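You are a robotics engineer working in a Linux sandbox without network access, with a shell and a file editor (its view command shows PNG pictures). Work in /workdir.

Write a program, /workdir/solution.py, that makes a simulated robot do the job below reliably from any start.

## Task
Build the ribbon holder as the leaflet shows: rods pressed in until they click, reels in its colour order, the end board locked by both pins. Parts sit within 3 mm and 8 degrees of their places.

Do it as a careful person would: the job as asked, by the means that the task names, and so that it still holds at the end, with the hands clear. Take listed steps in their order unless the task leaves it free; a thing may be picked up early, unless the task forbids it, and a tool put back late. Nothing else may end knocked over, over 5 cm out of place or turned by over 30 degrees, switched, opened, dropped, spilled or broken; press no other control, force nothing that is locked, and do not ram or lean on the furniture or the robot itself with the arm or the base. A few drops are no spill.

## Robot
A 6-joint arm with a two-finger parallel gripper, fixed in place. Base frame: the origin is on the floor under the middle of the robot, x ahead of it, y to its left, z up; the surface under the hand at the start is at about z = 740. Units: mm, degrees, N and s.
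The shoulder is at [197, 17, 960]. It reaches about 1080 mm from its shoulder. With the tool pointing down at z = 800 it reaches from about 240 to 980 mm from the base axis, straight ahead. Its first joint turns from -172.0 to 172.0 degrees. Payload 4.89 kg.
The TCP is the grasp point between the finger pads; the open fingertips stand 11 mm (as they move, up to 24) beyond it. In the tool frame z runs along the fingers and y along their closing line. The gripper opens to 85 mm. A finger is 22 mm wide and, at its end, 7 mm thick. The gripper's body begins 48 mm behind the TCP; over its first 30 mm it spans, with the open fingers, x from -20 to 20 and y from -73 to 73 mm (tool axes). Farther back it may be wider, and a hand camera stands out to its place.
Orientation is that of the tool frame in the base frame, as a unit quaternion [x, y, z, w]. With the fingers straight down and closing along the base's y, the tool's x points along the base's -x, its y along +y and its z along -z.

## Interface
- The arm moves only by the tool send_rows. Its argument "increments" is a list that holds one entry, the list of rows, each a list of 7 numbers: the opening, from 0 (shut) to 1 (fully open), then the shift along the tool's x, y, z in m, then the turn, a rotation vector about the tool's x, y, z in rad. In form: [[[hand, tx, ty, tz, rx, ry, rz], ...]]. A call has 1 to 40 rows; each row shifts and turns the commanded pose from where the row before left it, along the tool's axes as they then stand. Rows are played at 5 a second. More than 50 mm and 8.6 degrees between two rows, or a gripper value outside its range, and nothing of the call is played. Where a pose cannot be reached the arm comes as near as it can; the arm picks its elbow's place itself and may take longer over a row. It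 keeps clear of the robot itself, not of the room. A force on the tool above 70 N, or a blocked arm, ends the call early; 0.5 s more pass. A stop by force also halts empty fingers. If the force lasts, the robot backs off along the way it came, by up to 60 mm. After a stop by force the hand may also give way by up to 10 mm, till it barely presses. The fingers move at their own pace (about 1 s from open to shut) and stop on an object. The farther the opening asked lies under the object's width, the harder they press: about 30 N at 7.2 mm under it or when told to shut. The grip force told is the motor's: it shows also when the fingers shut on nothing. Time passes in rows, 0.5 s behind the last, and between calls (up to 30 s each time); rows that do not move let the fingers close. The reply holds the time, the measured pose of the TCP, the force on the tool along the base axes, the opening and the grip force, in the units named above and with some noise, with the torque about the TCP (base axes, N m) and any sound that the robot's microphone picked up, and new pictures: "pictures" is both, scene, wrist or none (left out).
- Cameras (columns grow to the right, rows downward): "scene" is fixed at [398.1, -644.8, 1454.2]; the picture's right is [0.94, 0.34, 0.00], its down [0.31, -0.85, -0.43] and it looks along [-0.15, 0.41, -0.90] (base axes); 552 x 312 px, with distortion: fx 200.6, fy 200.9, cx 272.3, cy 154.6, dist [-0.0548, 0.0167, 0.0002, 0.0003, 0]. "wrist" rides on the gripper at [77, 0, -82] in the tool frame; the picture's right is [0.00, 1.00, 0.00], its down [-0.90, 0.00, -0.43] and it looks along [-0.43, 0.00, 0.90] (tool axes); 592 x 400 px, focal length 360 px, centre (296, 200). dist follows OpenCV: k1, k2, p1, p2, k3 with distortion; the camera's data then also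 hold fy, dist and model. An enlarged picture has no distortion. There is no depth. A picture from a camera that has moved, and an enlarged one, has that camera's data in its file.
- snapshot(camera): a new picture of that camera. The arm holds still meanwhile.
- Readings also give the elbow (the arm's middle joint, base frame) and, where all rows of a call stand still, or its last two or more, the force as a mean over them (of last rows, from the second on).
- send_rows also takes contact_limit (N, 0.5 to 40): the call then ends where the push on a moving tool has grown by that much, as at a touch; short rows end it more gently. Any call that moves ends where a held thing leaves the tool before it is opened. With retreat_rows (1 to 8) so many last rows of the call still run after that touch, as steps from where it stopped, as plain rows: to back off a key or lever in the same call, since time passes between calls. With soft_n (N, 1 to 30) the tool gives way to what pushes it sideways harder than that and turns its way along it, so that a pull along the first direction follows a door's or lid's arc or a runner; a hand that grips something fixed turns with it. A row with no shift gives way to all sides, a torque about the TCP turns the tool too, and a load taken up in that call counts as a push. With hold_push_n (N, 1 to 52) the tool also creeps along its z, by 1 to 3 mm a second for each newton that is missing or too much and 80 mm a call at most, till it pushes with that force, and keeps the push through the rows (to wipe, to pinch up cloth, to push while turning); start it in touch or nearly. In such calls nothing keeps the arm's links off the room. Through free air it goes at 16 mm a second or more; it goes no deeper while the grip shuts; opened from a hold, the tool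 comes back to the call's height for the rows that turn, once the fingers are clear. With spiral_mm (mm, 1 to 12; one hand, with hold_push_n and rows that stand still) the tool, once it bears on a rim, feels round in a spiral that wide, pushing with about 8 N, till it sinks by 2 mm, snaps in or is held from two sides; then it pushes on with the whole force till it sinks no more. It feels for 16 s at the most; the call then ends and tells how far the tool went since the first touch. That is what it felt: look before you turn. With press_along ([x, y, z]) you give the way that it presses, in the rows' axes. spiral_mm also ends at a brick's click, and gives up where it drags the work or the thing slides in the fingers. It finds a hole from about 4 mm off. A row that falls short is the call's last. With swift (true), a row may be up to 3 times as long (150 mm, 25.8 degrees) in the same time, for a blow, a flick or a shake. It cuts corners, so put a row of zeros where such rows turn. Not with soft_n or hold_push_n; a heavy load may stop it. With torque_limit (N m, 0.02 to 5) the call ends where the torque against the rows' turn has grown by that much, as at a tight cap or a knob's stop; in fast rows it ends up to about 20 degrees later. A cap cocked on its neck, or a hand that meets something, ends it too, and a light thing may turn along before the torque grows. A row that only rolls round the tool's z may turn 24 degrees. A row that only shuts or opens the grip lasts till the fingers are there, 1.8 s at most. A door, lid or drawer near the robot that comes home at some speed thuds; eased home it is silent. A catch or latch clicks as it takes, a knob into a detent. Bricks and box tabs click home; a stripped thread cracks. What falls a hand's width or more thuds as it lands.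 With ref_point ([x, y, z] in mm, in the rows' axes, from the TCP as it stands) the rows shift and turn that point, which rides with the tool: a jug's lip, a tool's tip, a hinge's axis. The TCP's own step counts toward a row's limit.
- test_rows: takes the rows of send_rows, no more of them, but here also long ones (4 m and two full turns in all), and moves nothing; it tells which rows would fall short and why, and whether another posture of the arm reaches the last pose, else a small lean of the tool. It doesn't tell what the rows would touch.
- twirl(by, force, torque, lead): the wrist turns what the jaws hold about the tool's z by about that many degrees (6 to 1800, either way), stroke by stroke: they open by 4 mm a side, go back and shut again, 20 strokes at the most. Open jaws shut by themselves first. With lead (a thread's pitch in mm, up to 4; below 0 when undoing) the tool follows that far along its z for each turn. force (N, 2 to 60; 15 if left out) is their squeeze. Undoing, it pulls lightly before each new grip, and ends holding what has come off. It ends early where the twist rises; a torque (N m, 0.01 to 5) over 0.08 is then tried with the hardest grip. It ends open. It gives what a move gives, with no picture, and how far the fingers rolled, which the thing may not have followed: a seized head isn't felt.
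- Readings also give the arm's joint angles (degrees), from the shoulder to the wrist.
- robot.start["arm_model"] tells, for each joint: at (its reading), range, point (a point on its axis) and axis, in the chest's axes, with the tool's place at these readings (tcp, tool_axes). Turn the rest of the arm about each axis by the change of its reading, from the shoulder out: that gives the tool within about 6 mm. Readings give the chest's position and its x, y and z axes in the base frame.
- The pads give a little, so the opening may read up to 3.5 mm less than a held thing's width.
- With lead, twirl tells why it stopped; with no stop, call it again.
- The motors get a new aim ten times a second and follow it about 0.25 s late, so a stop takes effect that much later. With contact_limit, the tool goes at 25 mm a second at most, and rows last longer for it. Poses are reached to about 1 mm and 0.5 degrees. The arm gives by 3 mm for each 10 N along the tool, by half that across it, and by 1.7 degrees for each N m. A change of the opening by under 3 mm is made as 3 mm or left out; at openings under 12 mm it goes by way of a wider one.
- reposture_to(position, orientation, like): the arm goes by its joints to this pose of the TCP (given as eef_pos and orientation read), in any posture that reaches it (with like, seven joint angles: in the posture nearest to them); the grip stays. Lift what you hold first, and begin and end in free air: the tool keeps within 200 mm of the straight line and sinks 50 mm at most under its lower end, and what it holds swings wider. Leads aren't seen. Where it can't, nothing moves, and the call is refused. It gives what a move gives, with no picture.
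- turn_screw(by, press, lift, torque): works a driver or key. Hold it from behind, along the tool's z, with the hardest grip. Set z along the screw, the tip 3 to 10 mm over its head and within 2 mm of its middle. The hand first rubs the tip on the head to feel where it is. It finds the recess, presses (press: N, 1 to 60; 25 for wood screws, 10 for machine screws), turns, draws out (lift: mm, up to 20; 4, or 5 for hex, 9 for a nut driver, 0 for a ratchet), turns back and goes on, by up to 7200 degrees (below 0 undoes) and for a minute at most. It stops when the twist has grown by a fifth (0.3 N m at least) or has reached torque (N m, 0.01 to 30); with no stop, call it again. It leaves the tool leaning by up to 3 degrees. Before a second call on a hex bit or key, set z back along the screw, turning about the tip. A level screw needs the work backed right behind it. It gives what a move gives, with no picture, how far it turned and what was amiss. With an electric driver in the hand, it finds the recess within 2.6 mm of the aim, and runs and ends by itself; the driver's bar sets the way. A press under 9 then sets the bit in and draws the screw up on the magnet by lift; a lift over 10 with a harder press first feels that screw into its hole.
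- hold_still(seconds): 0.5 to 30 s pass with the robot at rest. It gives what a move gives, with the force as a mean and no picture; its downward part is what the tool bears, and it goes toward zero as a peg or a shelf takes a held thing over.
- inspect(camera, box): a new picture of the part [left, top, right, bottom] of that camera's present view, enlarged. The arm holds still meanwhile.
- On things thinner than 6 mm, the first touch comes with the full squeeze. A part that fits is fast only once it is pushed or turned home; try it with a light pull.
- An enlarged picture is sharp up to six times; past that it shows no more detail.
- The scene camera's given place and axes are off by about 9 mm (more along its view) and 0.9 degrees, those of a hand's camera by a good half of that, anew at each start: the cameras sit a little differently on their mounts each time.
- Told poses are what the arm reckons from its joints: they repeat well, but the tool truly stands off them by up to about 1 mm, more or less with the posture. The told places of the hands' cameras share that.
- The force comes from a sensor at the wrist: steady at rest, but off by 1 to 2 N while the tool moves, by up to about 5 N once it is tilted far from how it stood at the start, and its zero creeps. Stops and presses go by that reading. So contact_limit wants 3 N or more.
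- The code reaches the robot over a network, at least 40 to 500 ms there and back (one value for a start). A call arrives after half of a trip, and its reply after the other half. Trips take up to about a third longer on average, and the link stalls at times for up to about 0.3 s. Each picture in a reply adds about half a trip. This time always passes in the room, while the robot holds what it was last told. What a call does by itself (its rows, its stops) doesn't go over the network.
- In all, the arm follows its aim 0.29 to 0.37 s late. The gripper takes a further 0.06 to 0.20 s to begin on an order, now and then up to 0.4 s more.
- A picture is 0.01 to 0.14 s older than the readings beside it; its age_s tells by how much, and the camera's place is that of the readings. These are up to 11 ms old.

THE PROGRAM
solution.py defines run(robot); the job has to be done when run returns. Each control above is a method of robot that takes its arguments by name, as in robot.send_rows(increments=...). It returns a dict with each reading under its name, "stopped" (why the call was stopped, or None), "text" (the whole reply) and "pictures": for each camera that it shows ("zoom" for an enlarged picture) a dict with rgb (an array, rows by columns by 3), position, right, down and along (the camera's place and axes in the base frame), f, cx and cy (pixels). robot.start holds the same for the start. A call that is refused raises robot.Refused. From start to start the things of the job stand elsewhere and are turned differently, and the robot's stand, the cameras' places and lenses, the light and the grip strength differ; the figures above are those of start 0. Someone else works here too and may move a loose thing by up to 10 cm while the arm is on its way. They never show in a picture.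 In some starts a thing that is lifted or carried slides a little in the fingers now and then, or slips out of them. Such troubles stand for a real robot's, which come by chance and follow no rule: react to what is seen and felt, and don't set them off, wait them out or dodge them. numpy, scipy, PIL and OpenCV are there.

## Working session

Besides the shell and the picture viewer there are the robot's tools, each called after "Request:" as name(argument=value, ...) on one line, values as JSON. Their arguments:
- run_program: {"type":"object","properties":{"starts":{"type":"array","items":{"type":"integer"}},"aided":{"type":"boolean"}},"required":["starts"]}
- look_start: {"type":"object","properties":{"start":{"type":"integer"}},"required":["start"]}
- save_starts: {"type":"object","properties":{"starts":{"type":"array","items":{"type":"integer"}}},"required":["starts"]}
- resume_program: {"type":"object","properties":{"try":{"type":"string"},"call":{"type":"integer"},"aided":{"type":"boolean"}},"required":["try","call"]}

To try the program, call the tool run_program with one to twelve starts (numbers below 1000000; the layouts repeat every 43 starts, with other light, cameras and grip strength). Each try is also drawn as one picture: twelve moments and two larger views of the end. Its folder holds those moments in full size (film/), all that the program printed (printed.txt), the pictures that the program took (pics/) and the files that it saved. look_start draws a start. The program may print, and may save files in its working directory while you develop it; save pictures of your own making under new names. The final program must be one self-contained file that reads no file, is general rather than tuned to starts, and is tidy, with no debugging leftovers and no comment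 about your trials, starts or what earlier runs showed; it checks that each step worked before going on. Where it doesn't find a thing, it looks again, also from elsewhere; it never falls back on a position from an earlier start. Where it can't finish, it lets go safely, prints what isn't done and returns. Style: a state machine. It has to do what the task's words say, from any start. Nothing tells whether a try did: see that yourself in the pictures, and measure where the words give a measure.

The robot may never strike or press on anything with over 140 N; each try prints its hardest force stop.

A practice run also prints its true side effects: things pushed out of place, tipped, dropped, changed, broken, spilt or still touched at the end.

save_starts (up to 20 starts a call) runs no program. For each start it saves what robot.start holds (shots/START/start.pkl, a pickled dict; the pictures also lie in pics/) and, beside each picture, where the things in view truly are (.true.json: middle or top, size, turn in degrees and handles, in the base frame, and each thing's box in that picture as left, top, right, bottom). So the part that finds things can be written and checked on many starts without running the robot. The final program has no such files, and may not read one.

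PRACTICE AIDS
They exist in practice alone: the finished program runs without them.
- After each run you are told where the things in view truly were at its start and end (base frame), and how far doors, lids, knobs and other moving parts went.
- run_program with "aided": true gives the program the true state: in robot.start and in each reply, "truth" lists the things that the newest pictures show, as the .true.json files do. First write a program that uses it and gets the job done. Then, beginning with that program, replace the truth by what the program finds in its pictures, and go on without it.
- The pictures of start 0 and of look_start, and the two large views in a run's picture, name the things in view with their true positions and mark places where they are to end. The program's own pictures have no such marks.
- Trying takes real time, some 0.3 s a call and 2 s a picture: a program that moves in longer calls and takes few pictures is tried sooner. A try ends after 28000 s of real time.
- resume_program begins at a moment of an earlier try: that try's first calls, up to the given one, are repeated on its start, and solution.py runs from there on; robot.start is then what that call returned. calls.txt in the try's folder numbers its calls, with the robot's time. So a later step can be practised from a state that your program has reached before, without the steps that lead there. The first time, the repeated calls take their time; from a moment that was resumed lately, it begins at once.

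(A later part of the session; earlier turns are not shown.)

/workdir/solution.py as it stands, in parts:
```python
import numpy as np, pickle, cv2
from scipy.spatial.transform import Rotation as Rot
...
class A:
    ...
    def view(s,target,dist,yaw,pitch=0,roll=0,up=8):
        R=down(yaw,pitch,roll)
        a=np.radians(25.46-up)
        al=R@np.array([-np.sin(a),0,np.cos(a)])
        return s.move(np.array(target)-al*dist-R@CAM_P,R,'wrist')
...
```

```bash
cd /workdir; cat > src/a_geom.py <<'E'
import cv2
import numpy as np

UP = np.array([0.0, 0.0, 1.0])
TABLE_Z = 740.0


# ---------------------------------------------------------------- geometry

def unit(v):
    v = np.asarray(v, float)
    return v / np.maximum(np.linalg.norm(v, axis=-1, keepdims=True), 1e-12)


def turn(rotvec):
    return Rotation.from_rotvec(rotvec).as_matrix()


def rotvec_of(R):
    return Rotation.from_matrix(R).as_rotvec()


def rot_x(deg):
    c, s = np.cos(np.radians(deg)), np.sin(np.radians(deg))
    return np.array([[1, 0, 0], [0, c, -s], [0, s, c]])


def rot_y(deg):
    c, s = np.cos(np.radians(deg)), np.sin(np.radians(deg))
    return np.array([[c, 0, s], [0, 1, 0], [-s, 0, c]])


def rot_z(deg):
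    c, s = np.cos(np.radians(deg)), np.sin(np.radians(deg))
    return np.array([[c, -s, 0], [s, c, 0], [0, 0, 1]])


def wrap(deg):
    return (deg + 180.0) % 360.0 - 180.0


def heading(v):
    return np.degrees(np.arctan2(v[1], v[0]))


def angle_between(a, b):
    return np.degrees(np.arccos(np.clip(unit(a) @ unit(b), -1, 1)))


def grid(*axes):
    return np.stack(np.meshgrid(*axes, indexing="ij"), -1).reshape(-1, len(axes)).astype(float)


class Pose:
    """A rigid frame: origin p and axes R (as columns)."""

    def __init__(self, p=(0, 0, 0), R=None):
        self.p = np.array(p, float)
        self.R = np.eye(3) if R is None else np.array(R, float)

    def __mul__(self, other):
        return Pose(self.p + self.R @ other.p, self.R @ other.R)

    def inv(self):
        return Pose(-self.R.T @ self.p, self.R.T)

    def at(self, points):
        return np.asarray(points, float) @ self.R.T + self.p

    def local(self, points):
        return (np.asarray(points, float) - self.p) @ self.R

    def shifted(self, shift):
        return Pose(self.p + shift, self.R)

    def toward(self, other, share):
        return Pose(self.p + share * (other.p - self.p), self.R @ turn(share * rotvec_of(self.R.T @ other.R)))

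    def gap(self, other):
        """Distance and angle to another pose."""
        return np.linalg.norm(other.p - self.p), np.degrees(np.linalg.norm(rotvec_of(self.R.T @ other.R)))


class Box:
    def __init__(self, low, high):
        self.middle, self.half = np.add(high, low) / 2.0, np.subtract(high, low) / 2.0

    def distance(self, points):
        q = np.abs(points - self.middle) - self.half
        return np.linalg.norm(np.maximum(q, 0), axis=-1) + np.minimum(q.max(-1), 0)


class Drum:
    """A cylinder round the x axis."""

    def __init__(self, start, end, radius):
        self.middle, self.half, self.radius = (start + end) / 2.0, (end - start) / 2.0, radius

    def distance(self, points):
        a = np.abs(points[..., 0] - self.middle) - self.half
        b = np.hypot(points[..., 1], points[..., 2]) - self.radius
        return np.hypot(np.maximum(a, 0), np.maximum(b, 0)) + np.minimum(np.maximum(a, b), 0)


class Body:
    """Solids placed in the room."""

    def __init__(self, solids, pose):
        self.solids, self.pose = solids, pose

    def distance(self, points):
        points = self.pose.local(points)
        return np.min([solid.distance(points) for solid in self.solids], axis=0)


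def distance_to(bodies, points):
    return np.min([body.distance(points) for body in bodies], axis=0)
E
sed -i 's/^import numpy as np$/import numpy as np\nfrom scipy.spatial.transform import Rotation/' src/a_geom.py
cat > src/b_parts.py <<'E'


# ---------------------------------------------------------------- the parts
# Holder frame: the origin is on the table under the middle of the upright's inner face,
# x runs along the rods to their free ends and z points up. Round parts lie along their x.

PLATE_TOP, PLATE_END, HALF_WIDTH, UPRIGHT_TOP = 14.0, 156.0, 78.0, 86.0
ROD_Y, ROD_Z, ROD_END = 38.0, 52.0, 124.0
PIN_X, PIN_Y = 127.0, 62.0
BOARD_X = 111.0
BOARD_OUTLINE = np.array([(-78, -36), (78, -36), (78, 16), (72, 30), (58, 36), (-58, 36), (-72, 30), (-78, 16)], float)

# The leaflet's steps 3 to 9: colour, width, side of the holder, middle along the rod.
REELS = (("purple", 34, 1, 17.8), ("orange", 34, 1, 52.4), ("pink", 34, 1, 87.0),
         ("red", 25, -1, 13.5), ("yellow", 25, -1, 39.4), ("green", 25, -1, 65.4), ("blue", 25, -1, 91.4))

SMOOTH, CREASE, RIM = 0, 1, 2


def lathe(profile, creases=(), sides=48):
    """Edges of a turned part, as rows (start, end, normal on either side, outward, kind)."""
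    t = np.linspace(0, 2 * np.pi, sides + 1)
    ring = np.c_[0 * t, np.cos(t), np.sin(t)]
    radial, axis = unit(ring[:-1] + ring[1:]), np.array([1.0, 0, 0])
    normals = [unit((r0 - r1) * axis + (x1 - x0) * radial) for (x0, r0), (x1, r1) in zip(profile, profile[1:])]
    edges = []
    for k, (x, r) in enumerate(profile[:-1]):
        here, there = x * axis + r * ring, profile[k + 1][0] * axis + profile[k + 1][1] * ring
        for i in range(sides):
            n = normals[k][i]
            edges.append((here[i], there[i], normals[k][i - 1], n, n, SMOOTH))
            if k > 0:
                m = normals[k - 1][i]
                edges.append((here[i], here[i + 1], m, n, m + n, CREASE if k in creases else SMOOTH))
    return edges


def prism(outline, start, end, skip=lambda a, b: False):
    """Edges of a board whose outline in y and z is drawn out along x."""
    axis, edges = np.array([1.0, 0, 0]), []
    corners = np.c_[np.zeros(len(outline)), outline]
    sides = np.roll(corners, -1, 0) - corners
    normals = unit(np.cross(sides, axis))
    for i, corner in enumerate(corners):
        n, m = normals[i], normals[i - 1]
        edges.append((corner + start * axis, corner + end * axis, m, n, m + n, CREASE))
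        for x, face in ((start, -axis), (end, axis)):
            edges.append((corner + x * axis, corner + sides[i] + x * axis, face, n, face + n, CREASE))
    return [edge for edge in edges if not skip(edge[0], edge[1])]


def rim(centre, normal, radius, kind=RIM, sides=24):
    """Edges round a hole in a flat face."""
    normal = np.array(normal, float)
    a = np.array([0.0, 1, 0])
    t = np.linspace(0, 2 * np.pi, sides + 1)[:, None]
    ring = radius * (np.cos(t) * a + np.sin(t) * np.cross(normal, a))
    return [(centre + p, centre + q, normal, normal, -p, kind) for p, q in zip(ring, ring[1:])]


class Shape:
    """What a thing looks like (edges and colour) and the room that it takes (solids)."""

    def __init__(self, kind, colour, edges, solids):
        self.kind, self.colour, self.solids = kind, colour, solids
        self.start, self.end, self.left, self.right, self.outward, self.style = (
            np.array(column, float) for column in zip(*edges))
        self.corners = np.unique(np.round(np.r_[self.start, self.end], 2), axis=0)

    def at(self, pose):
        return Body(self.solids, pose)

    def bottom(self, pose):
        return pose.at(self.corners)[:, 2].min()


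def holder_shape():
    plate = np.array([(-78, 0), (78, 0), (78, PLATE_TOP), (-78, PLATE_TOP)], float)
    edges = prism(plate, 0, PLATE_END, lambda a, b: a[0] == b[0] == 0)
    edges += prism(BOARD_OUTLINE + (0, 50), -18, 0, lambda a, b: a[2] == b[2] == PLATE_TOP)
    for side in (-1, 1):
        edges += rim((PIN_X, side * PIN_Y, PLATE_TOP), UP, 6.05) + rim((0, side * ROD_Y, ROD_Z), (1, 0, 0), 6.7)
    solids = [Box((-18, -78, 0), (PLATE_END, 78, PLATE_TOP)), Box((-18, -78, 0), (0, 78, 66)),
              Box((-18, -70, 0), (0, 70, 80)), Box((-18, -58, 0), (0, 58, UPRIGHT_TOP)),
              Box((42, -101, 0), (66, 101, 4))]
    return Shape("holder", "white", edges, solids)


def board_shape():
    edges = prism(BOARD_OUTLINE, -6, 6)
    for x, y in grid((-6, 6), (-ROD_Y, ROD_Y)):
        edges += rim((x, y, 2), (np.sign(x), 0, 0), 9.0)
    solids = [Box((-6, -78, -36), (6, 78, 16)), Box((-6, -72, -36), (6, 72, 30)), Box((-6, -58, -36), (6, 58, 36))]
    return Shape("board", "white", edges, solids)


def reel_shape(colour, width):
    h = width / 2.0
    edges = lathe([(-h, 0), (-h, 27), (2 - h, 27), (2 - h, 26)], (1,))
    edges += lathe([(h - 2, 26), (h - 2, 27), (h, 27), (h, 0)], (2,))
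    for side in (-1, 1):
        edges += rim((side * h, 0, 0), (side, 0, 0), 9.0, CREASE)
    return Shape("reel", colour, edges, [Drum(-h, h, 26), Drum(-h, 2 - h, 27), Drum(h - 2, h, 27)])


HOLDER = holder_shape()
BOARD = board_shape()
ROD = Shape("rod", "wood",
            lathe([(-68.5, 0), (-68.5, 3.3), (-67.3, 4.5), (-55.5, 4.5), (-55.5, 6), (65, 6), (68.5, 4), (68.5, 0)]),
            [Drum(-67.5, -55.5, 4.5), Drum(-55.5, 65, 6), Drum(65, 68.5, 4)])
PIN = Shape("pin", "red",
            lathe([(-11.5, 0), (-11.5, 8), (10, 8), (11.5, 9), (16.5, 9), (21.5, 5), (21.5, 0)]),
            [Drum(-21.5, -11.5, 4), Drum(-11.5, 11.5, 8), Drum(11.5, 16.5, 9), Drum(16.5, 21.5, 5)])


# ---------------------------------------------------------------- the hand

CAMERA = Pose((77, 0, -82), np.array([[0, 1, 0], [-0.9027, 0, -0.4302], [-0.4302, 0, 0.9027]]).T)
FULL_OPENING = 85.0


def fingertip(opening):
    """How far the fingertips stand beyond the TCP."""
    return np.sqrt(57.5 ** 2 - (opening / 2 - 5.65) ** 2) - 33.0


def finger_pieces(opening):
    """The convex pieces of both fingers, each as two rectangles (half x, y from, y to, z) to loft between."""
    y, z = opening / 2.0, fingertip(opening)
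    knuckle_y, knuckle_z = np.interp(opening, (12, 54, 85), (58, 64, 66)), np.interp(opening, (12, 54, 85), (-72, -82, -93))
    link_y, link_z = y + 7 + (6.2 - y) * 0.35, z - 44.5 + (-38.5 - z) * 0.35
    pieces = [((11, y, y + 7.5, z), (11, y, y + 7.5, z - 38)),
              ((7.5, y + 7, y + 13.5, z - 6), (12, y + 1, y + 26, z - 38)),
              ((13.5, y + 1, y + 27, z - 38), (13.5, y + 1, y + 31, z - 52)),
              ((13.5, y + 1, y + 14, z - 40), (17.5, link_y - 8, link_y + 8, link_z)),
              ((17.5, link_y - 8, link_y + 8, link_z), (19.5, 6, 21, -88)),
              ((13.5, y + 17, y + 32, z - 50), (14, knuckle_y - 8, knuckle_y + 7, knuckle_z - 5))]
    return pieces + [tuple((h, -b, -a, z) for h, a, b, z in piece) for piece in pieces]


def loft(piece, counts):
    """Points through a lofted piece."""
    s, t, u = grid(*(np.linspace(0, 1, n) for n in counts)).T
    half, low, high, z = np.outer(piece[0], 1 - u) + np.outer(piece[1], u)
    return np.c_[half * (2 * s - 1), low + (high - low) * t, z]


def hand_points(opening):
    """Points over the fingers, palm, camera and wrist, in the tool frame."""
    points = [loft(piece, (4, 3, 7)) for piece in finger_pieces(opening)]
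    points.append(loft(((15, -20, 20, -49), (19, -44, 44, -90)), (3, 6, 4)))
    points.append(grid((-59, -47, -35), (-18, 0, 18), (-86, -108, -130)))
    points.append(grid((-15, 0, 15), (-16, 0, 16), (0, -14, -28)) @ rot_y(-25.5).T + (77, 0, -84))
    t = np.radians(np.arange(0, 360, 20))
    for radius, z in ((38, -100), (39, -125), (46, -150), (48, -180), (62, -205), (62, -245), (62, -295)):
        points.append(np.c_[radius * np.cos(t), radius * np.sin(t), z + 0 * t])
    return np.concatenate(points)


def hand_down(yaw, pitch=0.0):
    """Tool axes with the fingers down and the camera facing the heading yaw; a pitch lowers the camera."""
    return rot_z(yaw) @ np.diag([-1.0, 1, -1]) @ rot_y(-pitch)
E
cat > src/c_arm.py <<'E'


# ---------------------------------------------------------------- the arm

class Kinematics:
    """Tells from the arm's model whether, and with which joint angles, a pose is reached."""

    JOINTS = [0, 1, 3, 4, 5, 6]
    SPARE = np.array([[4, 4, 14, 6, 8, 4], [4, 4, 5, 6, 8, 4]])

    def __init__(self, start):
        model = start["arm_model"]
        chest = Pose(start["chest position"], np.array(start["chest axes"], float).T)
        self.at = np.array(model["at"], float)[self.JOINTS]
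        self.points = chest.at(np.array(model["point"], float)[self.JOINTS])
        self.axes = unit(np.array(model["axis"], float)[self.JOINTS] @ chest.R.T)
        self.tool = chest * Pose(model["tcp"], np.array(model["tool_axes"], float).T)
        low, high = np.array(model["range"], float)[self.JOINTS].T
        self.low, self.high = low + self.SPARE[0], high - self.SPARE[1]
        self.centre = self.points[0] * (1, 1, 0)

    def forward(self, angles):
        R, p, points, axes = np.eye(3), np.zeros(3), [], []
        for point, axis, step in zip(self.points, self.axes, turn(self.axes * np.radians(angles - self.at)[:, None])):
            points.append(R @ point + p)
            axes.append(R @ axis)
            R, p = R @ step, p + R @ (point - step @ point)
        return Pose(p, R) * self.tool, np.array(points), np.array(axes)

    def solve(self, goal):
        """Joint angles for a tool pose, in the arm's usual posture, or None where it is out of reach."""
        swing = wrap(heading(goal.p - self.centre) - heading(self.tool.p - self.centre))
        roll = heading(goal.R[:, 1]) - heading(self.tool.R[:, 1])
        angles = self.at + (swing, 0, 0, 0, 0, swing - roll)
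        for _ in range(25):
            pose, points, axes = self.forward(angles)
            error = np.r_[goal.p - pose.p, 300 * rotvec_of(goal.R @ pose.R.T)]
            if np.linalg.norm(error) < 0.5:
                angles[[0, 5]] = wrap(angles[[0, 5]])
                return angles if np.all((angles >= self.low) & (angles <= self.high)) else None
            J = np.c_[np.cross(axes, pose.p - points), 300 * axes].T
            step = np.degrees(np.linalg.solve(J.T @ J + 25 * np.eye(6), J.T @ error))
            angles += step * min(1.0, 20.0 / np.abs(step).max())
        return None

    def reaches(self, *poses):
        return all(self.solve(pose) is not None for pose in poses)


class Arm:
    """Turns poses into rows and keeps track of the commanded pose."""

    def __init__(self, robot):
        self.robot = robot
        self.kinematics = Kinematics(robot.start)
        self.read(robot.start)
        self.aim, self.agreed = self.pose, 1
        self.opening = min(self.width, FULL_OPENING)

    def read(self, reply):
        self.reply = reply
        self.pose = Pose(reply["eef_pos"], Rotation.from_quat(reply["orientation"]).as_matrix())
        self.width = float(reply["gripper_width"])
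        self.force = np.array(reply.get("mean force", reply["ft_force"]), float)
        self.stopped = reply.get("stopped")
        self.heard = " ".join(line for line in reply["text"].splitlines() if line.startswith("heard"))

    def steps(self, start, goal, pace):
        distance, angle = start.gap(goal)
        count = int(np.ceil(max(distance / pace, angle / 7.5, 1e-6)))
        return [start.toward(goal, (k + 1) / count) for k in range(count)]

    def play(self, poses, rest=0, pictures="none", **options):
        """Sends one row for each pose. Returns False where the robot stopped early."""
        poses = list(poses) + [poses[-1]] * rest
        for first in range(0, len(poses), 40):
            batch, rows, here = poses[first:first + 40], [], self.aim
            for pose in batch:
                row = np.r_[self.opening / FULL_OPENING, here.local(pose.p) / 1000, rotvec_of(here.R.T @ pose.R)]
                rows.append([float(value) for value in np.round(row, 7)])
                here = pose
            last = first + 40 >= len(poses)
            self.read(self.robot.send_rows(increments=[rows], pictures=pictures if last else "none", **options))
            if self.stopped:
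                self.aim, self.agreed = self.pose, 1
                return False
            self.aim = here
        return True

    def move(self, *waypoints, pace=40.0, rest=0, pictures="none"):
        """Goes through free air along straight lines, pausing at the corners."""
        poses, here = [], self.aim
        for goal in waypoints:
            poses += [here] * (2 if poses else 0) + self.steps(here, goal, pace)
            here = goal
        return self.glide(poses, rest, pictures)

    def glide(self, poses, rest=0, pictures="none"):
        arrived = self.play(poses, rest, pictures)
        if arrived:
            self.agreed += 1
            distance, angle = self.aim.gap(self.pose)
            share = 1.0 if distance > 3 or angle > 2 else max(1.0 / self.agreed, 0.2)
            self.aim = self.aim.toward(self.pose, share)
        return arrived

    def swing(self, start, goal, pace):
        """Poses from start to goal that pass round the base and turn the hand the way its joint allows."""
        centre = self.kinematics.centre
        a, b = start.p - centre, goal.p - centre
        sweep = wrap(heading(b) - heading(a))
        yaw = wrap(heading(goal.R[:, 1]) - heading(start.R[:, 1]))
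        first, last = self.kinematics.solve(start), self.kinematics.solve(goal)
        if first is not None and last is not None:
            allowed = (last[0] - first[0]) - (last[5] - first[5])
            yaw = allowed + wrap(yaw - allowed)
        level = Pose(goal.p, rot_z(-yaw) @ goal.R)
        distance, tilt = start.gap(level)
        round_base = np.hypot(*(a + b)[:2]) / 2 < 380 and abs(sweep) > 30
        if round_base:
            distance += np.radians(abs(sweep)) * np.hypot(*b[:2]) / 2
        count = int(np.ceil(max(distance / pace, np.hypot(tilt, yaw) / 7.5, 1e-6)))
        poses = []
        for share in np.arange(1, count + 1) / count:
            pose = start.toward(level, share)
            if round_base:
                pose.p = centre + rot_z(sweep * share) @ (a + share * (rot_z(-sweep) @ b - a))
            poses.append(Pose(pose.p, rot_z(yaw * share) @ pose.R))
        return poses

    def travel(self, goal, height, pace=40.0, rest=0, pictures="none"):
        """Goes to goal with the TCP no lower than height on the level part of the way."""
        start = Pose((*self.aim.p[:2], max(self.aim.p[2], height)), self.aim.R)
        end = Pose((*goal.p[:2], max(goal.p[2], height)), goal.R)
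        poses = []
        if start.p[2] > self.aim.p[2] + 0.5:
            poses += self.steps(self.aim, start, pace) + [start]
        poses += self.swing(start, end, pace)
        if end.p[2] > goal.p[2] + 0.5:
            poses += [end, end] + self.steps(end, goal, pace)
        return self.glide(poses, rest, pictures)

    def feel(self, goal, limit, pace=5.0, pictures="none", **options):
        """Goes slowly straight to goal. Returns False where it met something first."""
        start = self.aim
        if self.play(self.steps(start, goal, pace), 0, pictures, contact_limit=limit, **options):
            return True
        if "on the row's line" in self.stopped:
            way = goal.p - start.p
            self.aim = start.toward(goal, (self.pose.p - start.p) @ way / max(way @ way, 1e-6))
        return False

    def grip(self, opening, pictures="none"):
        self.opening = float(np.clip(opening, 0, FULL_OPENING))
        self.play([self.aim], 1, pictures)
E
cat > src/d_sight.py <<'E'


# ---------------------------------------------------------------- pictures

class Lens:
    """What is learnt about the hand camera: how it really sits, and its colour cast."""

    def __init__(self):
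        self.mount = Pose()
        self.balance = np.ones(3, np.float32)


class Shot:
    """One picture of the hand camera."""

    def __init__(self, picture, tool, opening, lens):
        self.lens, self.tool, self.opening = lens, tool, opening
        U, _, V = np.linalg.svd(np.array([picture[name] for name in ("right", "down", "along")], float).T)
        self.told = Pose(picture["position"], U @ V)
        self.f, self.centre = picture["f"], np.array([picture["cx"], picture["cy"]]) - 0.5
        self.rgb = cv2.GaussianBlur(np.asarray(picture["rgb"], np.float32), (0, 0), 0.8)
        self.size = np.array(self.rgb.shape[1::-1])
        self.colours = {}
        self.open_view = np.ones(self.rgb.shape[:2], np.uint8)
        for piece in finger_pieces(opening):
            hull = cv2.convexHull(np.clip(self.project(tool.at(loft(piece, (2, 2, 2)))), -5000, 5000).astype(np.int32))
            cv2.fillConvexPoly(self.open_view, hull, 0)
        self.open_view = cv2.erode(self.open_view, np.ones((5, 5), np.uint8))

    @property
    def camera(self):
        return self.told * self.lens.mount

    def project(self, points):
        q = self.camera.local(points)
        return self.f * q[..., :2] / np.maximum(q[..., 2:], 1.0) + self.centre

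    def rays(self, pixels):
        flat = (np.asarray(pixels, float) - self.centre) / self.f
        return np.concatenate([flat, np.ones_like(flat[..., :1])], -1) @ self.camera.R.T

    def on_level(self, pixels, z):
        rays, eye = self.rays(pixels), self.camera.p
        return eye + rays * (z - eye[2]) / np.minimum(rays[..., 2:], -1e-3)

    def scale(self, point):
        """Pixels to a millimetre at that point."""
        return self.f / max(self.camera.local(point)[2], 1.0)

    def sample(self, image, pixels):
        pixels = np.asarray(pixels, np.float32)
        flat = pixels.reshape(len(pixels), -1, 2)
        values = cv2.remap(image, flat[..., 0], flat[..., 1], cv2.INTER_LINEAR, borderMode=cv2.BORDER_REPLICATE)
        return values.reshape(pixels.shape[:-1] + image.shape[2:])

    def shows(self, pixels, border=3):
        inside = np.all((pixels > border) & (pixels < self.size - 1 - border), -1)
        column, row = np.clip(np.round(pixels), 0, self.size - 1).astype(int).T
        return inside & (self.open_view[row, column] > 0)

    def colour(self, name):
        """How much each pixel is of that colour, from 0 to 1."""
        if name not in self.colours:
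            hue, saturation, value = cv2.split(cv2.cvtColor(self.rgb * self.lens.balance, cv2.COLOR_RGB2HSV))
            self.colours[name] = likeness(name, hue, saturation, value).astype(np.float32)
        return self.colours[name]


def ramp(values, low, high):
    return np.clip((values - low) / (high - low), 0, 1)


# colour: middle hue, half range of the hue, least saturation
HUES = {"purple": (266, 22, 0.3), "orange": (19, 7, 0.66), "pink": (333, 13, 0.3), "red": (356, 10, 0.55),
        "yellow": (46, 7, 0.66), "green": (146, 25, 0.35), "blue": (217, 20, 0.35), "wood": (33, 14, 0.3)}


def likeness(name, hue, saturation, value):
    if name == "white":
        return ramp(saturation, 0.34, 0.22) * ramp(value, 50, 90)
    middle, half, least = HUES[name]
    return (ramp(np.abs(wrap(hue - middle)), half + 3, half - 3) * ramp(saturation, least - 0.08, least + 0.08)
            * ramp(value, 14, 30))


# ---------------------------------------------------------------- fitting a shape to pictures

class Matches:
    """Points of a shape (in its own frame) and the picture lines that they should lie on."""

    def __init__(self, shot, points, normals, targets, weights):
        self.shot, self.points, self.normals, self.targets, self.weights = shot, points, normals, targets, weights


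def visible_edges(shot, shape, pose, others=(), count=180):
    """Evenly spread points of the edges that the shot shows: points, pixels, outward normals, is outline."""
    eye = pose.local(shot.camera.p)
    sight = unit(eye - shape.start)
    left, right = (shape.left * sight).sum(1), (shape.right * sight).sum(1)
    facing = np.minimum(left, right)
    outline = ((left * right <= 0) & (left != right)) | ((shape.style == RIM) & (facing > 0.25))
    chosen = np.flatnonzero(outline | ((shape.style == CREASE) & (facing > 0.15)))
    along = shot.project(pose.at(shape.end[chosen])) - shot.project(pose.at(shape.start[chosen]))
    lengths = np.minimum(np.linalg.norm(along, axis=1), 600) * np.where(shape.style[chosen] == RIM, 2.5, 1) + 1e-6
    ends = np.cumsum(lengths)
    marks = (np.arange(count) + 0.5) / count * ends[-1]
    k = np.searchsorted(ends, marks)
    edge, share = chosen[k], 1 - (ends[k] - marks) / lengths[k]
    points = shape.start[edge] + share[:, None] * (shape.end[edge] - shape.start[edge])
    world = pose.at(points)
    pixels, normals = shot.project(world), unit(along[k][:, ::-1] * (1, -1))
    outward = shot.project(pose.at(points + 0.2 * unit(shape.outward[edge]))) - pixels
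    normals *= np.where((outward * normals).sum(1) < 0, -1, 1)[:, None]
    depths = np.r_[1.5, 3, 5, np.arange(8, 110, 5.0)]
    line = world[:, None] + unit(shot.camera.p - world)[:, None] * depths[:, None]
    clear = distance_to([shape.at(pose), *others], line).min(1) > -0.25
    keep = clear & shot.shows(pixels)
    return points[keep], pixels[keep], normals[keep], outline[edge][keep]


def find_edges(shot, colour, pixels, normals, outline, reach):
    """Offsets along the normals to the likeliest edges, and how plain each is (0 to 1)."""
    offsets = np.arange(-reach - 2.5, reach + 2.51, 0.5)
    lines = pixels[:, None] + normals[:, None] * offsets[:, None]
    rgb, member = shot.sample(shot.rgb, lines), shot.sample(shot.colour(colour), lines)
    slope = np.linalg.norm(rgb[:, 2:] - rgb[:, :-2], axis=2)[:, 3:-3] / np.sqrt(rgb[:, 4:-4].mean(2) / 128 + 0.1)
    drop = np.clip(member[:, :-8] - member[:, 8:], -0.2, 1)
    fitting = np.where(outline[:, None], 0.25 + 0.75 * drop, 0.6)
    peak = (slope[:, 1:-1] >= slope[:, :-2]) & (slope[:, 1:-1] > slope[:, 2:])
    offsets = offsets[5:-5]
    score = np.minimum(slope, 40 + slope / 5)[:, 1:-1] * fitting[:, 1:-1] * np.exp(-0.5 * (offsets / reach) ** 2) * peak
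    rows, k = np.arange(len(pixels)), score.argmax(1)
    a, b, c = slope[rows, k], slope[rows, k + 1], slope[rows, k + 2]
    found = offsets[k] + 0.25 * np.clip((a - c) / np.minimum(a - 2 * b + c, -1e-6), -1, 1)
    return found, ramp(b, 3, 9) * (score[rows, k] > 0) * np.clip(2 * fitting[rows, k + 1], 0.1, 1)


def match_edges(shot, shape, pose, others, reach):
    points, pixels, normals, outline = visible_edges(shot, shape, pose, others)
    if not len(points):
        return Matches(shot, points, normals, pixels, np.zeros(0))
    offsets, plain = find_edges(shot, shape.colour, pixels, normals, outline, reach)
    return Matches(shot, points, normals, pixels + normals * offsets[:, None], plain * np.where(outline, 1, 0.5))


class Guess:
    """A pose with how far it may be off: shifts (mm) along and turns (degrees) about the axes of basis."""

    def __init__(self, pose, shifts, turns, basis=np.eye(3)):
        self.pose, self.basis = pose, basis
        self.spread = np.r_[shifts, np.radians(turns)]


MOUNT_SPREAD = np.r_[5, 5, 5, np.radians([0.6, 0.6, 0.6])]


def improve(pose, guess, matches, slack, lens=None):
    """One robust least squares step on the pose and, with lens, on the camera's mount."""
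    size = 6 if lens is None else 12
    off = np.r_[(pose.p - guess.pose.p) @ guess.basis, rotvec_of(pose.R @ guess.pose.R.T) @ guess.basis]
    spread = guess.spread
    if lens is not None:
        off, spread = np.r_[off, lens.mount.p, rotvec_of(lens.mount.R)], np.r_[spread, MOUNT_SPREAD]
    H, g = np.diag(1 / spread ** 2), off / spread ** 2
    for m in matches:
        camera, world = m.shot.camera, pose.at(m.points)
        q = camera.local(world)
        miss = ((m.shot.project(world) - m.targets) * m.normals).sum(1)
        pull = m.shot.f / q[:, 2:] * np.c_[m.normals, -(m.normals * q[:, :2]).sum(1) / q[:, 2]]
        in_room = pull @ camera.R.T
        J = np.c_[in_room @ guess.basis, np.cross(world - pose.p, in_room) @ guess.basis, -pull, np.cross(pull, q)][:, :size]
        weights = m.weights / (1 + (miss / slack) ** 2) / slack ** 2 * min(1.0, 60.0 / max(len(miss), 1))
        H, g = H + (J.T * weights) @ J, g + (J.T * weights) @ miss
    step = -np.linalg.solve(H, g)
    if lens is not None:
        lens.mount = lens.mount * Pose(step[6:9], turn(step[9:]))
    return Pose(pose.p + guess.basis @ step[:3], turn(guess.basis @ step[3:6]) @ pose.R)


def fit_edges(shots, shape, guess, reaches, others=(), start=None, lens=None):
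    """Draws the shape's edges on to those in the shots, searching less far each round."""
    pose = guess.pose if start is None else start
    for reach in reaches:
        matches = [match_edges(shot, shape, pose, others, reach) for shot in shots]
        for slack in (reach / 2, reach / 4, reach / 5):
            pose = improve(pose, guess, matches, max(slack, 0.4), lens)
    return pose


def support(shot, shape, pose, others=(), within=1.3):
    """The share of the shape's visible outline that the shot bears out, and the share that is in view."""
    _, pixels, normals, outline = visible_edges(shot, shape, pose, others)
    if outline.sum() < 8:
        return 0.0, 0.0
    offsets, plain = find_edges(shot, shape.colour, pixels[outline], normals[outline], outline[outline], 2.5)
    return float(np.mean(plain * (np.abs(offsets) < within))), len(pixels) / 180.0


# ---------------------------------------------------------------- finding the holder

def dark_spots(shot, level):
    """Places on a level where the picture shows a dark spot of a pin hole's size on white."""
    grey = shot.rgb.mean(2)
    width = int(18 * shot.f / (shot.camera.p[2] - level)) | 1
    around = cv2.morphologyEx(grey, cv2.MORPH_CLOSE, cv2.getStructuringElement(cv2.MORPH_ELLIPSE, (width, width)))
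    _, _, stats, middles = cv2.connectedComponentsWithStats(((grey < 0.55 * around) & (around > 80)).astype(np.uint8))
    ring = 11 * np.c_[np.cos(np.arange(12) * np.pi / 6), np.sin(np.arange(12) * np.pi / 6), np.zeros(12)]
    spots = []
    for (_, _, w, h, area), middle in zip(stats[1:], middles[1:]):
        spot = shot.on_level(middle, level)
        across = 12 * shot.scale(spot)
        if 0.5 * across < max(w, h) < 1.5 * across and area > 0.45 * w * h:
            if shot.sample(shot.colour("white"), shot.project(spot + ring)).mean() > 0.7:
                spots.append(spot)
    return spots


def find_holder(shot):
    """The holder's pose from its two pin holes and its white plate, or None."""
    spots = dark_spots(shot, TABLE_Z + PLATE_TOP)
    inside = grid(np.arange(70, 150, 10), np.arange(-48, 49, 12), [PLATE_TOP])
    outside = np.r_[grid(np.arange(90, 150, 10), (-96, 96), [0]), grid([170], np.arange(-60, 61, 15), [0])]
    best, best_support = None, 0.55
    for a in spots:
        for b in spots:
            if abs(np.linalg.norm(a - b) - 2 * PIN_Y) > 9:
                continue
            R = rot_z(heading(a - b) - 90)
            pose = Pose((a + b) / 2 - R @ (PIN_X, 0, PLATE_TOP), R)
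            white = [shot.sample(shot.colour("white"), shot.project(pose.at(points))).mean() for points in (inside, outside)]
            if white[0] > 0.75 and white[1] < 0.5:
                pose = fit_edges([shot], HOLDER, Guess(pose, (8, 8, 8), (0.5, 0.5, 4)), (6, 4, 3, 2))
                share, _ = support(shot, HOLDER, pose)
                if share > best_support:
                    best, best_support = pose, share
    return best


def reel_bearing(picture, centre):
    """The heading, from the arm's base, at which the room camera sees most purple and pink, or None."""
    rgb = cv2.GaussianBlur(np.asarray(picture["rgb"], np.float32), (0, 0), 0.8)
    hue, saturation, value = cv2.split(cv2.cvtColor(rgb, cv2.COLOR_RGB2HSV))
    rows, columns = np.nonzero((hue > 250) & (hue < 340) & (saturation > 0.3) & (value > 50))
    rays = (np.outer((columns - picture["cx"]) / picture["f"], picture["right"])
            + np.outer((rows - picture["cy"]) / picture["f"], picture["down"]) + picture["along"])
    rays = rays[rays[:, 2] < -0.1]
    points = picture["position"] + rays * (TABLE_Z + 40 - picture["position"][2]) / rays[:, 2:] - centre
    points = points[np.hypot(points[:, 0], points[:, 1]) < 1100]
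    return float(np.median(heading(points.T))) if len(points) > 5 else None
E
cat > build.sh <<'E'
#!/bin/bash
# usage: build.sh [extra files]  -> solution.py
cd /workdir; cat src/[a-y]_*.py "$@" > solution.py; python3 -m py_compile solution.py
E
chmod +x build.sh; cat src/[a-d]_*.py > tmp/core.py; python3 - <<'E'
import sys,pickle,time; sys.path.insert(0,'tmp')
from core import *
for s in range(43):
    d=pickle.load(open(f'shots/{s}/start.pkl','rb'))
    K=Kinematics(d); tool=Pose(d['eef_pos'],Rotation.from_quat(d['orientation']).as_matrix())
    t=time.time(); h=find_holder(Shot(d['pictures']['wrist'],tool,85,Lens()))
    b=reel_bearing(d['pictures']['scene'],K.centre)
    print(s,None if h is None else (h.p.round(0).tolist(),round(heading(h.R[:,0])),round(heading(h.p-K.centre))),b and round(b),round(time.time()-t,2),end=' | ')
t=time.time()
for r in (250,300,400,600,850,900,920,950,1000):
    print(r,[ (p,None if (q:=K.solve(Pose((60+r*np.cos(.5),r*np.sin(.5),790),hand_down(60,p)))) is None else round(q[2])) for p in (-20,0,20,30,40)])
print(time.time()-t)
E
```

```text
0 ([450.0, -578.0, 728.0], 179, -56) -47 0.08 | 1 ([505.0, -474.0, 744.0], 180, -47) -36 0.08 | 2 None -32 0.03 | 3 None -37 0.03 | 4 None 60 0.03 | 5 None -43 0.03 | 6 ([580.0, 52.0, 741.0], -90, 6) 17 0.06 | 7 ([420.0, 450.0, 738.0], -90, 51) 56 0.05 | 8 None 3 0.03 | 9 None 60 0.03 | 10 None -36 0.03 | 11 None 65 0.03 | 12 None 64 0.05 | 13 None -36 0.05 | 14 None -34 0.04 | 15 ([452.0, -579.0, 743.0], -179, -56) -50 0.05 | 16 ([453.0, -469.0, 742.0], -180, -50) -45 0.04 | 17 None 62 0.03 | 18 ([598.0, -476.0, 741.0], 180, -41) -43 0.04 | 19 None -50 0.03 | 20 None 68 0.03 | 21 ([504.0, -573.0, 735.0], 180, -52) -46 0.05 | 22 None 68 0.03 | 23 None -47 0.02 | 24 None 57 0.03 | 25 None -36 0.03 | 26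 None 59 0.03 | 27 ([497.0, -522.0, 746.0], 180, -50) -43 0.04 | 28 ([435.0, 591.0, 746.0], -91, 58) 60 0.04 | 29 ([430.0, 505.0, 733.0], -90, 54) 58 0.05 | 30 None -46 0.03 | 31 ([545.0, -475.0, 746.0], -180, -44) -40 0.04 | 32 ([498.0, -526.0, 732.0], 179, -50) -40 0.07 | 33 ([449.0, -529.0, 733.0], 180, -54) -43 0.05 | 34 ([604.0, -467.0, 733.0], 180, -41) -33 0.06 | 35 ([592.0, -526.0, 734.0], -180, -45) -40 0.04 | 36 None -37 0.03 | 37 ([417.0, 605.0, 748.0], -90, 59) 59 0.04 | 38 None 58 0.03 | 39 ([460.0, -582.0, 743.0], 180, -56) -51 0.06 | 40 None -38 0.03 | 41 None -45 0.03 | 42 ([420.0, 603.0, 735.0], -90, 59) 65 0.05 | 250 [(-20, 150), (0, None), (20, None), (30, None), (40, None)]
300 [(-20, 143), (0, 155), (20, None), (30, None), (40, None)]
400 [(-20, 127), (0, 139), (20, 151), (30, 156), (40, None)]
600 [(-20, 92), (0, 106), (20, 119), (30, 124), (40, 127)]
850 [(-20, None), (0, 49), (20, 69), (30, 76), (40, 81)]
900 [(-20, None), (0, 28), (20, 55), (30, 64), (40, 69)]
920 [(-20, None), (0, None), (20, 49), (30, 58), (40, 64)]
950 [(-20, None), (0, None), (20, 37), (30, 48), (40, 55)]
1000 [(-20, None), (0, None), (20, None), (30, 26), (40, 37)]
0.0800161361694336
```

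```bash
cd /workdir; cat > tmp/collect.py <<'E'

import pickle
def run(robot):
    arm=Arm(robot); lens=Lens(); log=[]
    def keep(tag,reply,name='wrist'):
        p=dict(reply['pictures'][name]); p['rgb']=cv2.imencode('.png',p['rgb'])[1]
        log.append(dict(tag=tag,pic=p,eef=reply['eef_pos'],quat=reply['orientation'],width=reply['gripper_width'],truth=reply.get('truth')))
        pickle.dump(log,open('log.pkl','wb'))
    def look(tag,goal,h=0):
        if not arm.kinematics.reaches(goal): print(tag,'unreachable'); return None
        ok=arm.travel(goal,h,pace=45,rest=1,pictures='wrist')
        if not ok or arm.pose.gap(goal)[0]>2: print(tag,arm.stopped,arm.pose.gap(goal))
        keep(tag,arm.reply)
        return Shot(arm.reply['pictures']['wrist'],arm.pose,arm.width,lens)
    def view(target,distance,yaw,pitch,lift=8):
        R=hand_down(yaw,pitch)
        sight=R@CAMERA.R@np.array([0,-np.sin(np.radians(lift)),np.cos(np.radians(lift))])
        return Pose(target-distance*sight-R@CAMERA.p,R)
    c=arm.kinematics.centre
    b=reel_bearing(robot.start['pictures']['scene'],c)
    for d in (0,-35,35):
        s=look('find',Pose(c+rot_z(b+d)@(500,0,1050),hand_down(b+d)),1040)
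        H=find_holder(s)
        if H is not None: break
    print('holder',H.p,heading(H.R[:,0]),d)
    yaw=heading(-H.R[:,0]); T=H.at((65,0,30))
    for dy,p in((-55,5),(0,-15),(55,5),(0,25)):
        look('cal',view(T,290,yaw+dy,p,3))
    look('work',view(H.at((60,0,30)),230,yaw,0,3))
    for u,v,D in((-190,-20,380),(260,80,400),(430,40,400)):
        look('survey',view(H.at((u,v,30)),D,yaw,10,8),900)
    things={}
    for l in log:
        for t in l['truth']: things[t['name'],tuple(t['centre'])]=t
    seen=set()
    for (n,_),t in things.items():
        if n in('end board','locking pin','holder rod') and (n=='locking pin' or n not in seen):
            seen.add(n); look(n,view(np.array(t['centre']),230,yaw,0,8),900)
    for n in ('purple','blue','green'):
        t=[t for t in things.values() if t['name'].startswith(n)]
        if t:
            for p in (10,20,30,40):
                g=view(np.array(t[0]['centre']),220,yaw,p,8)
                if arm.kinematics.reaches(g): look(n,g,900); break
E
./build.sh tmp/collect.py
```

```text
(no output)
```

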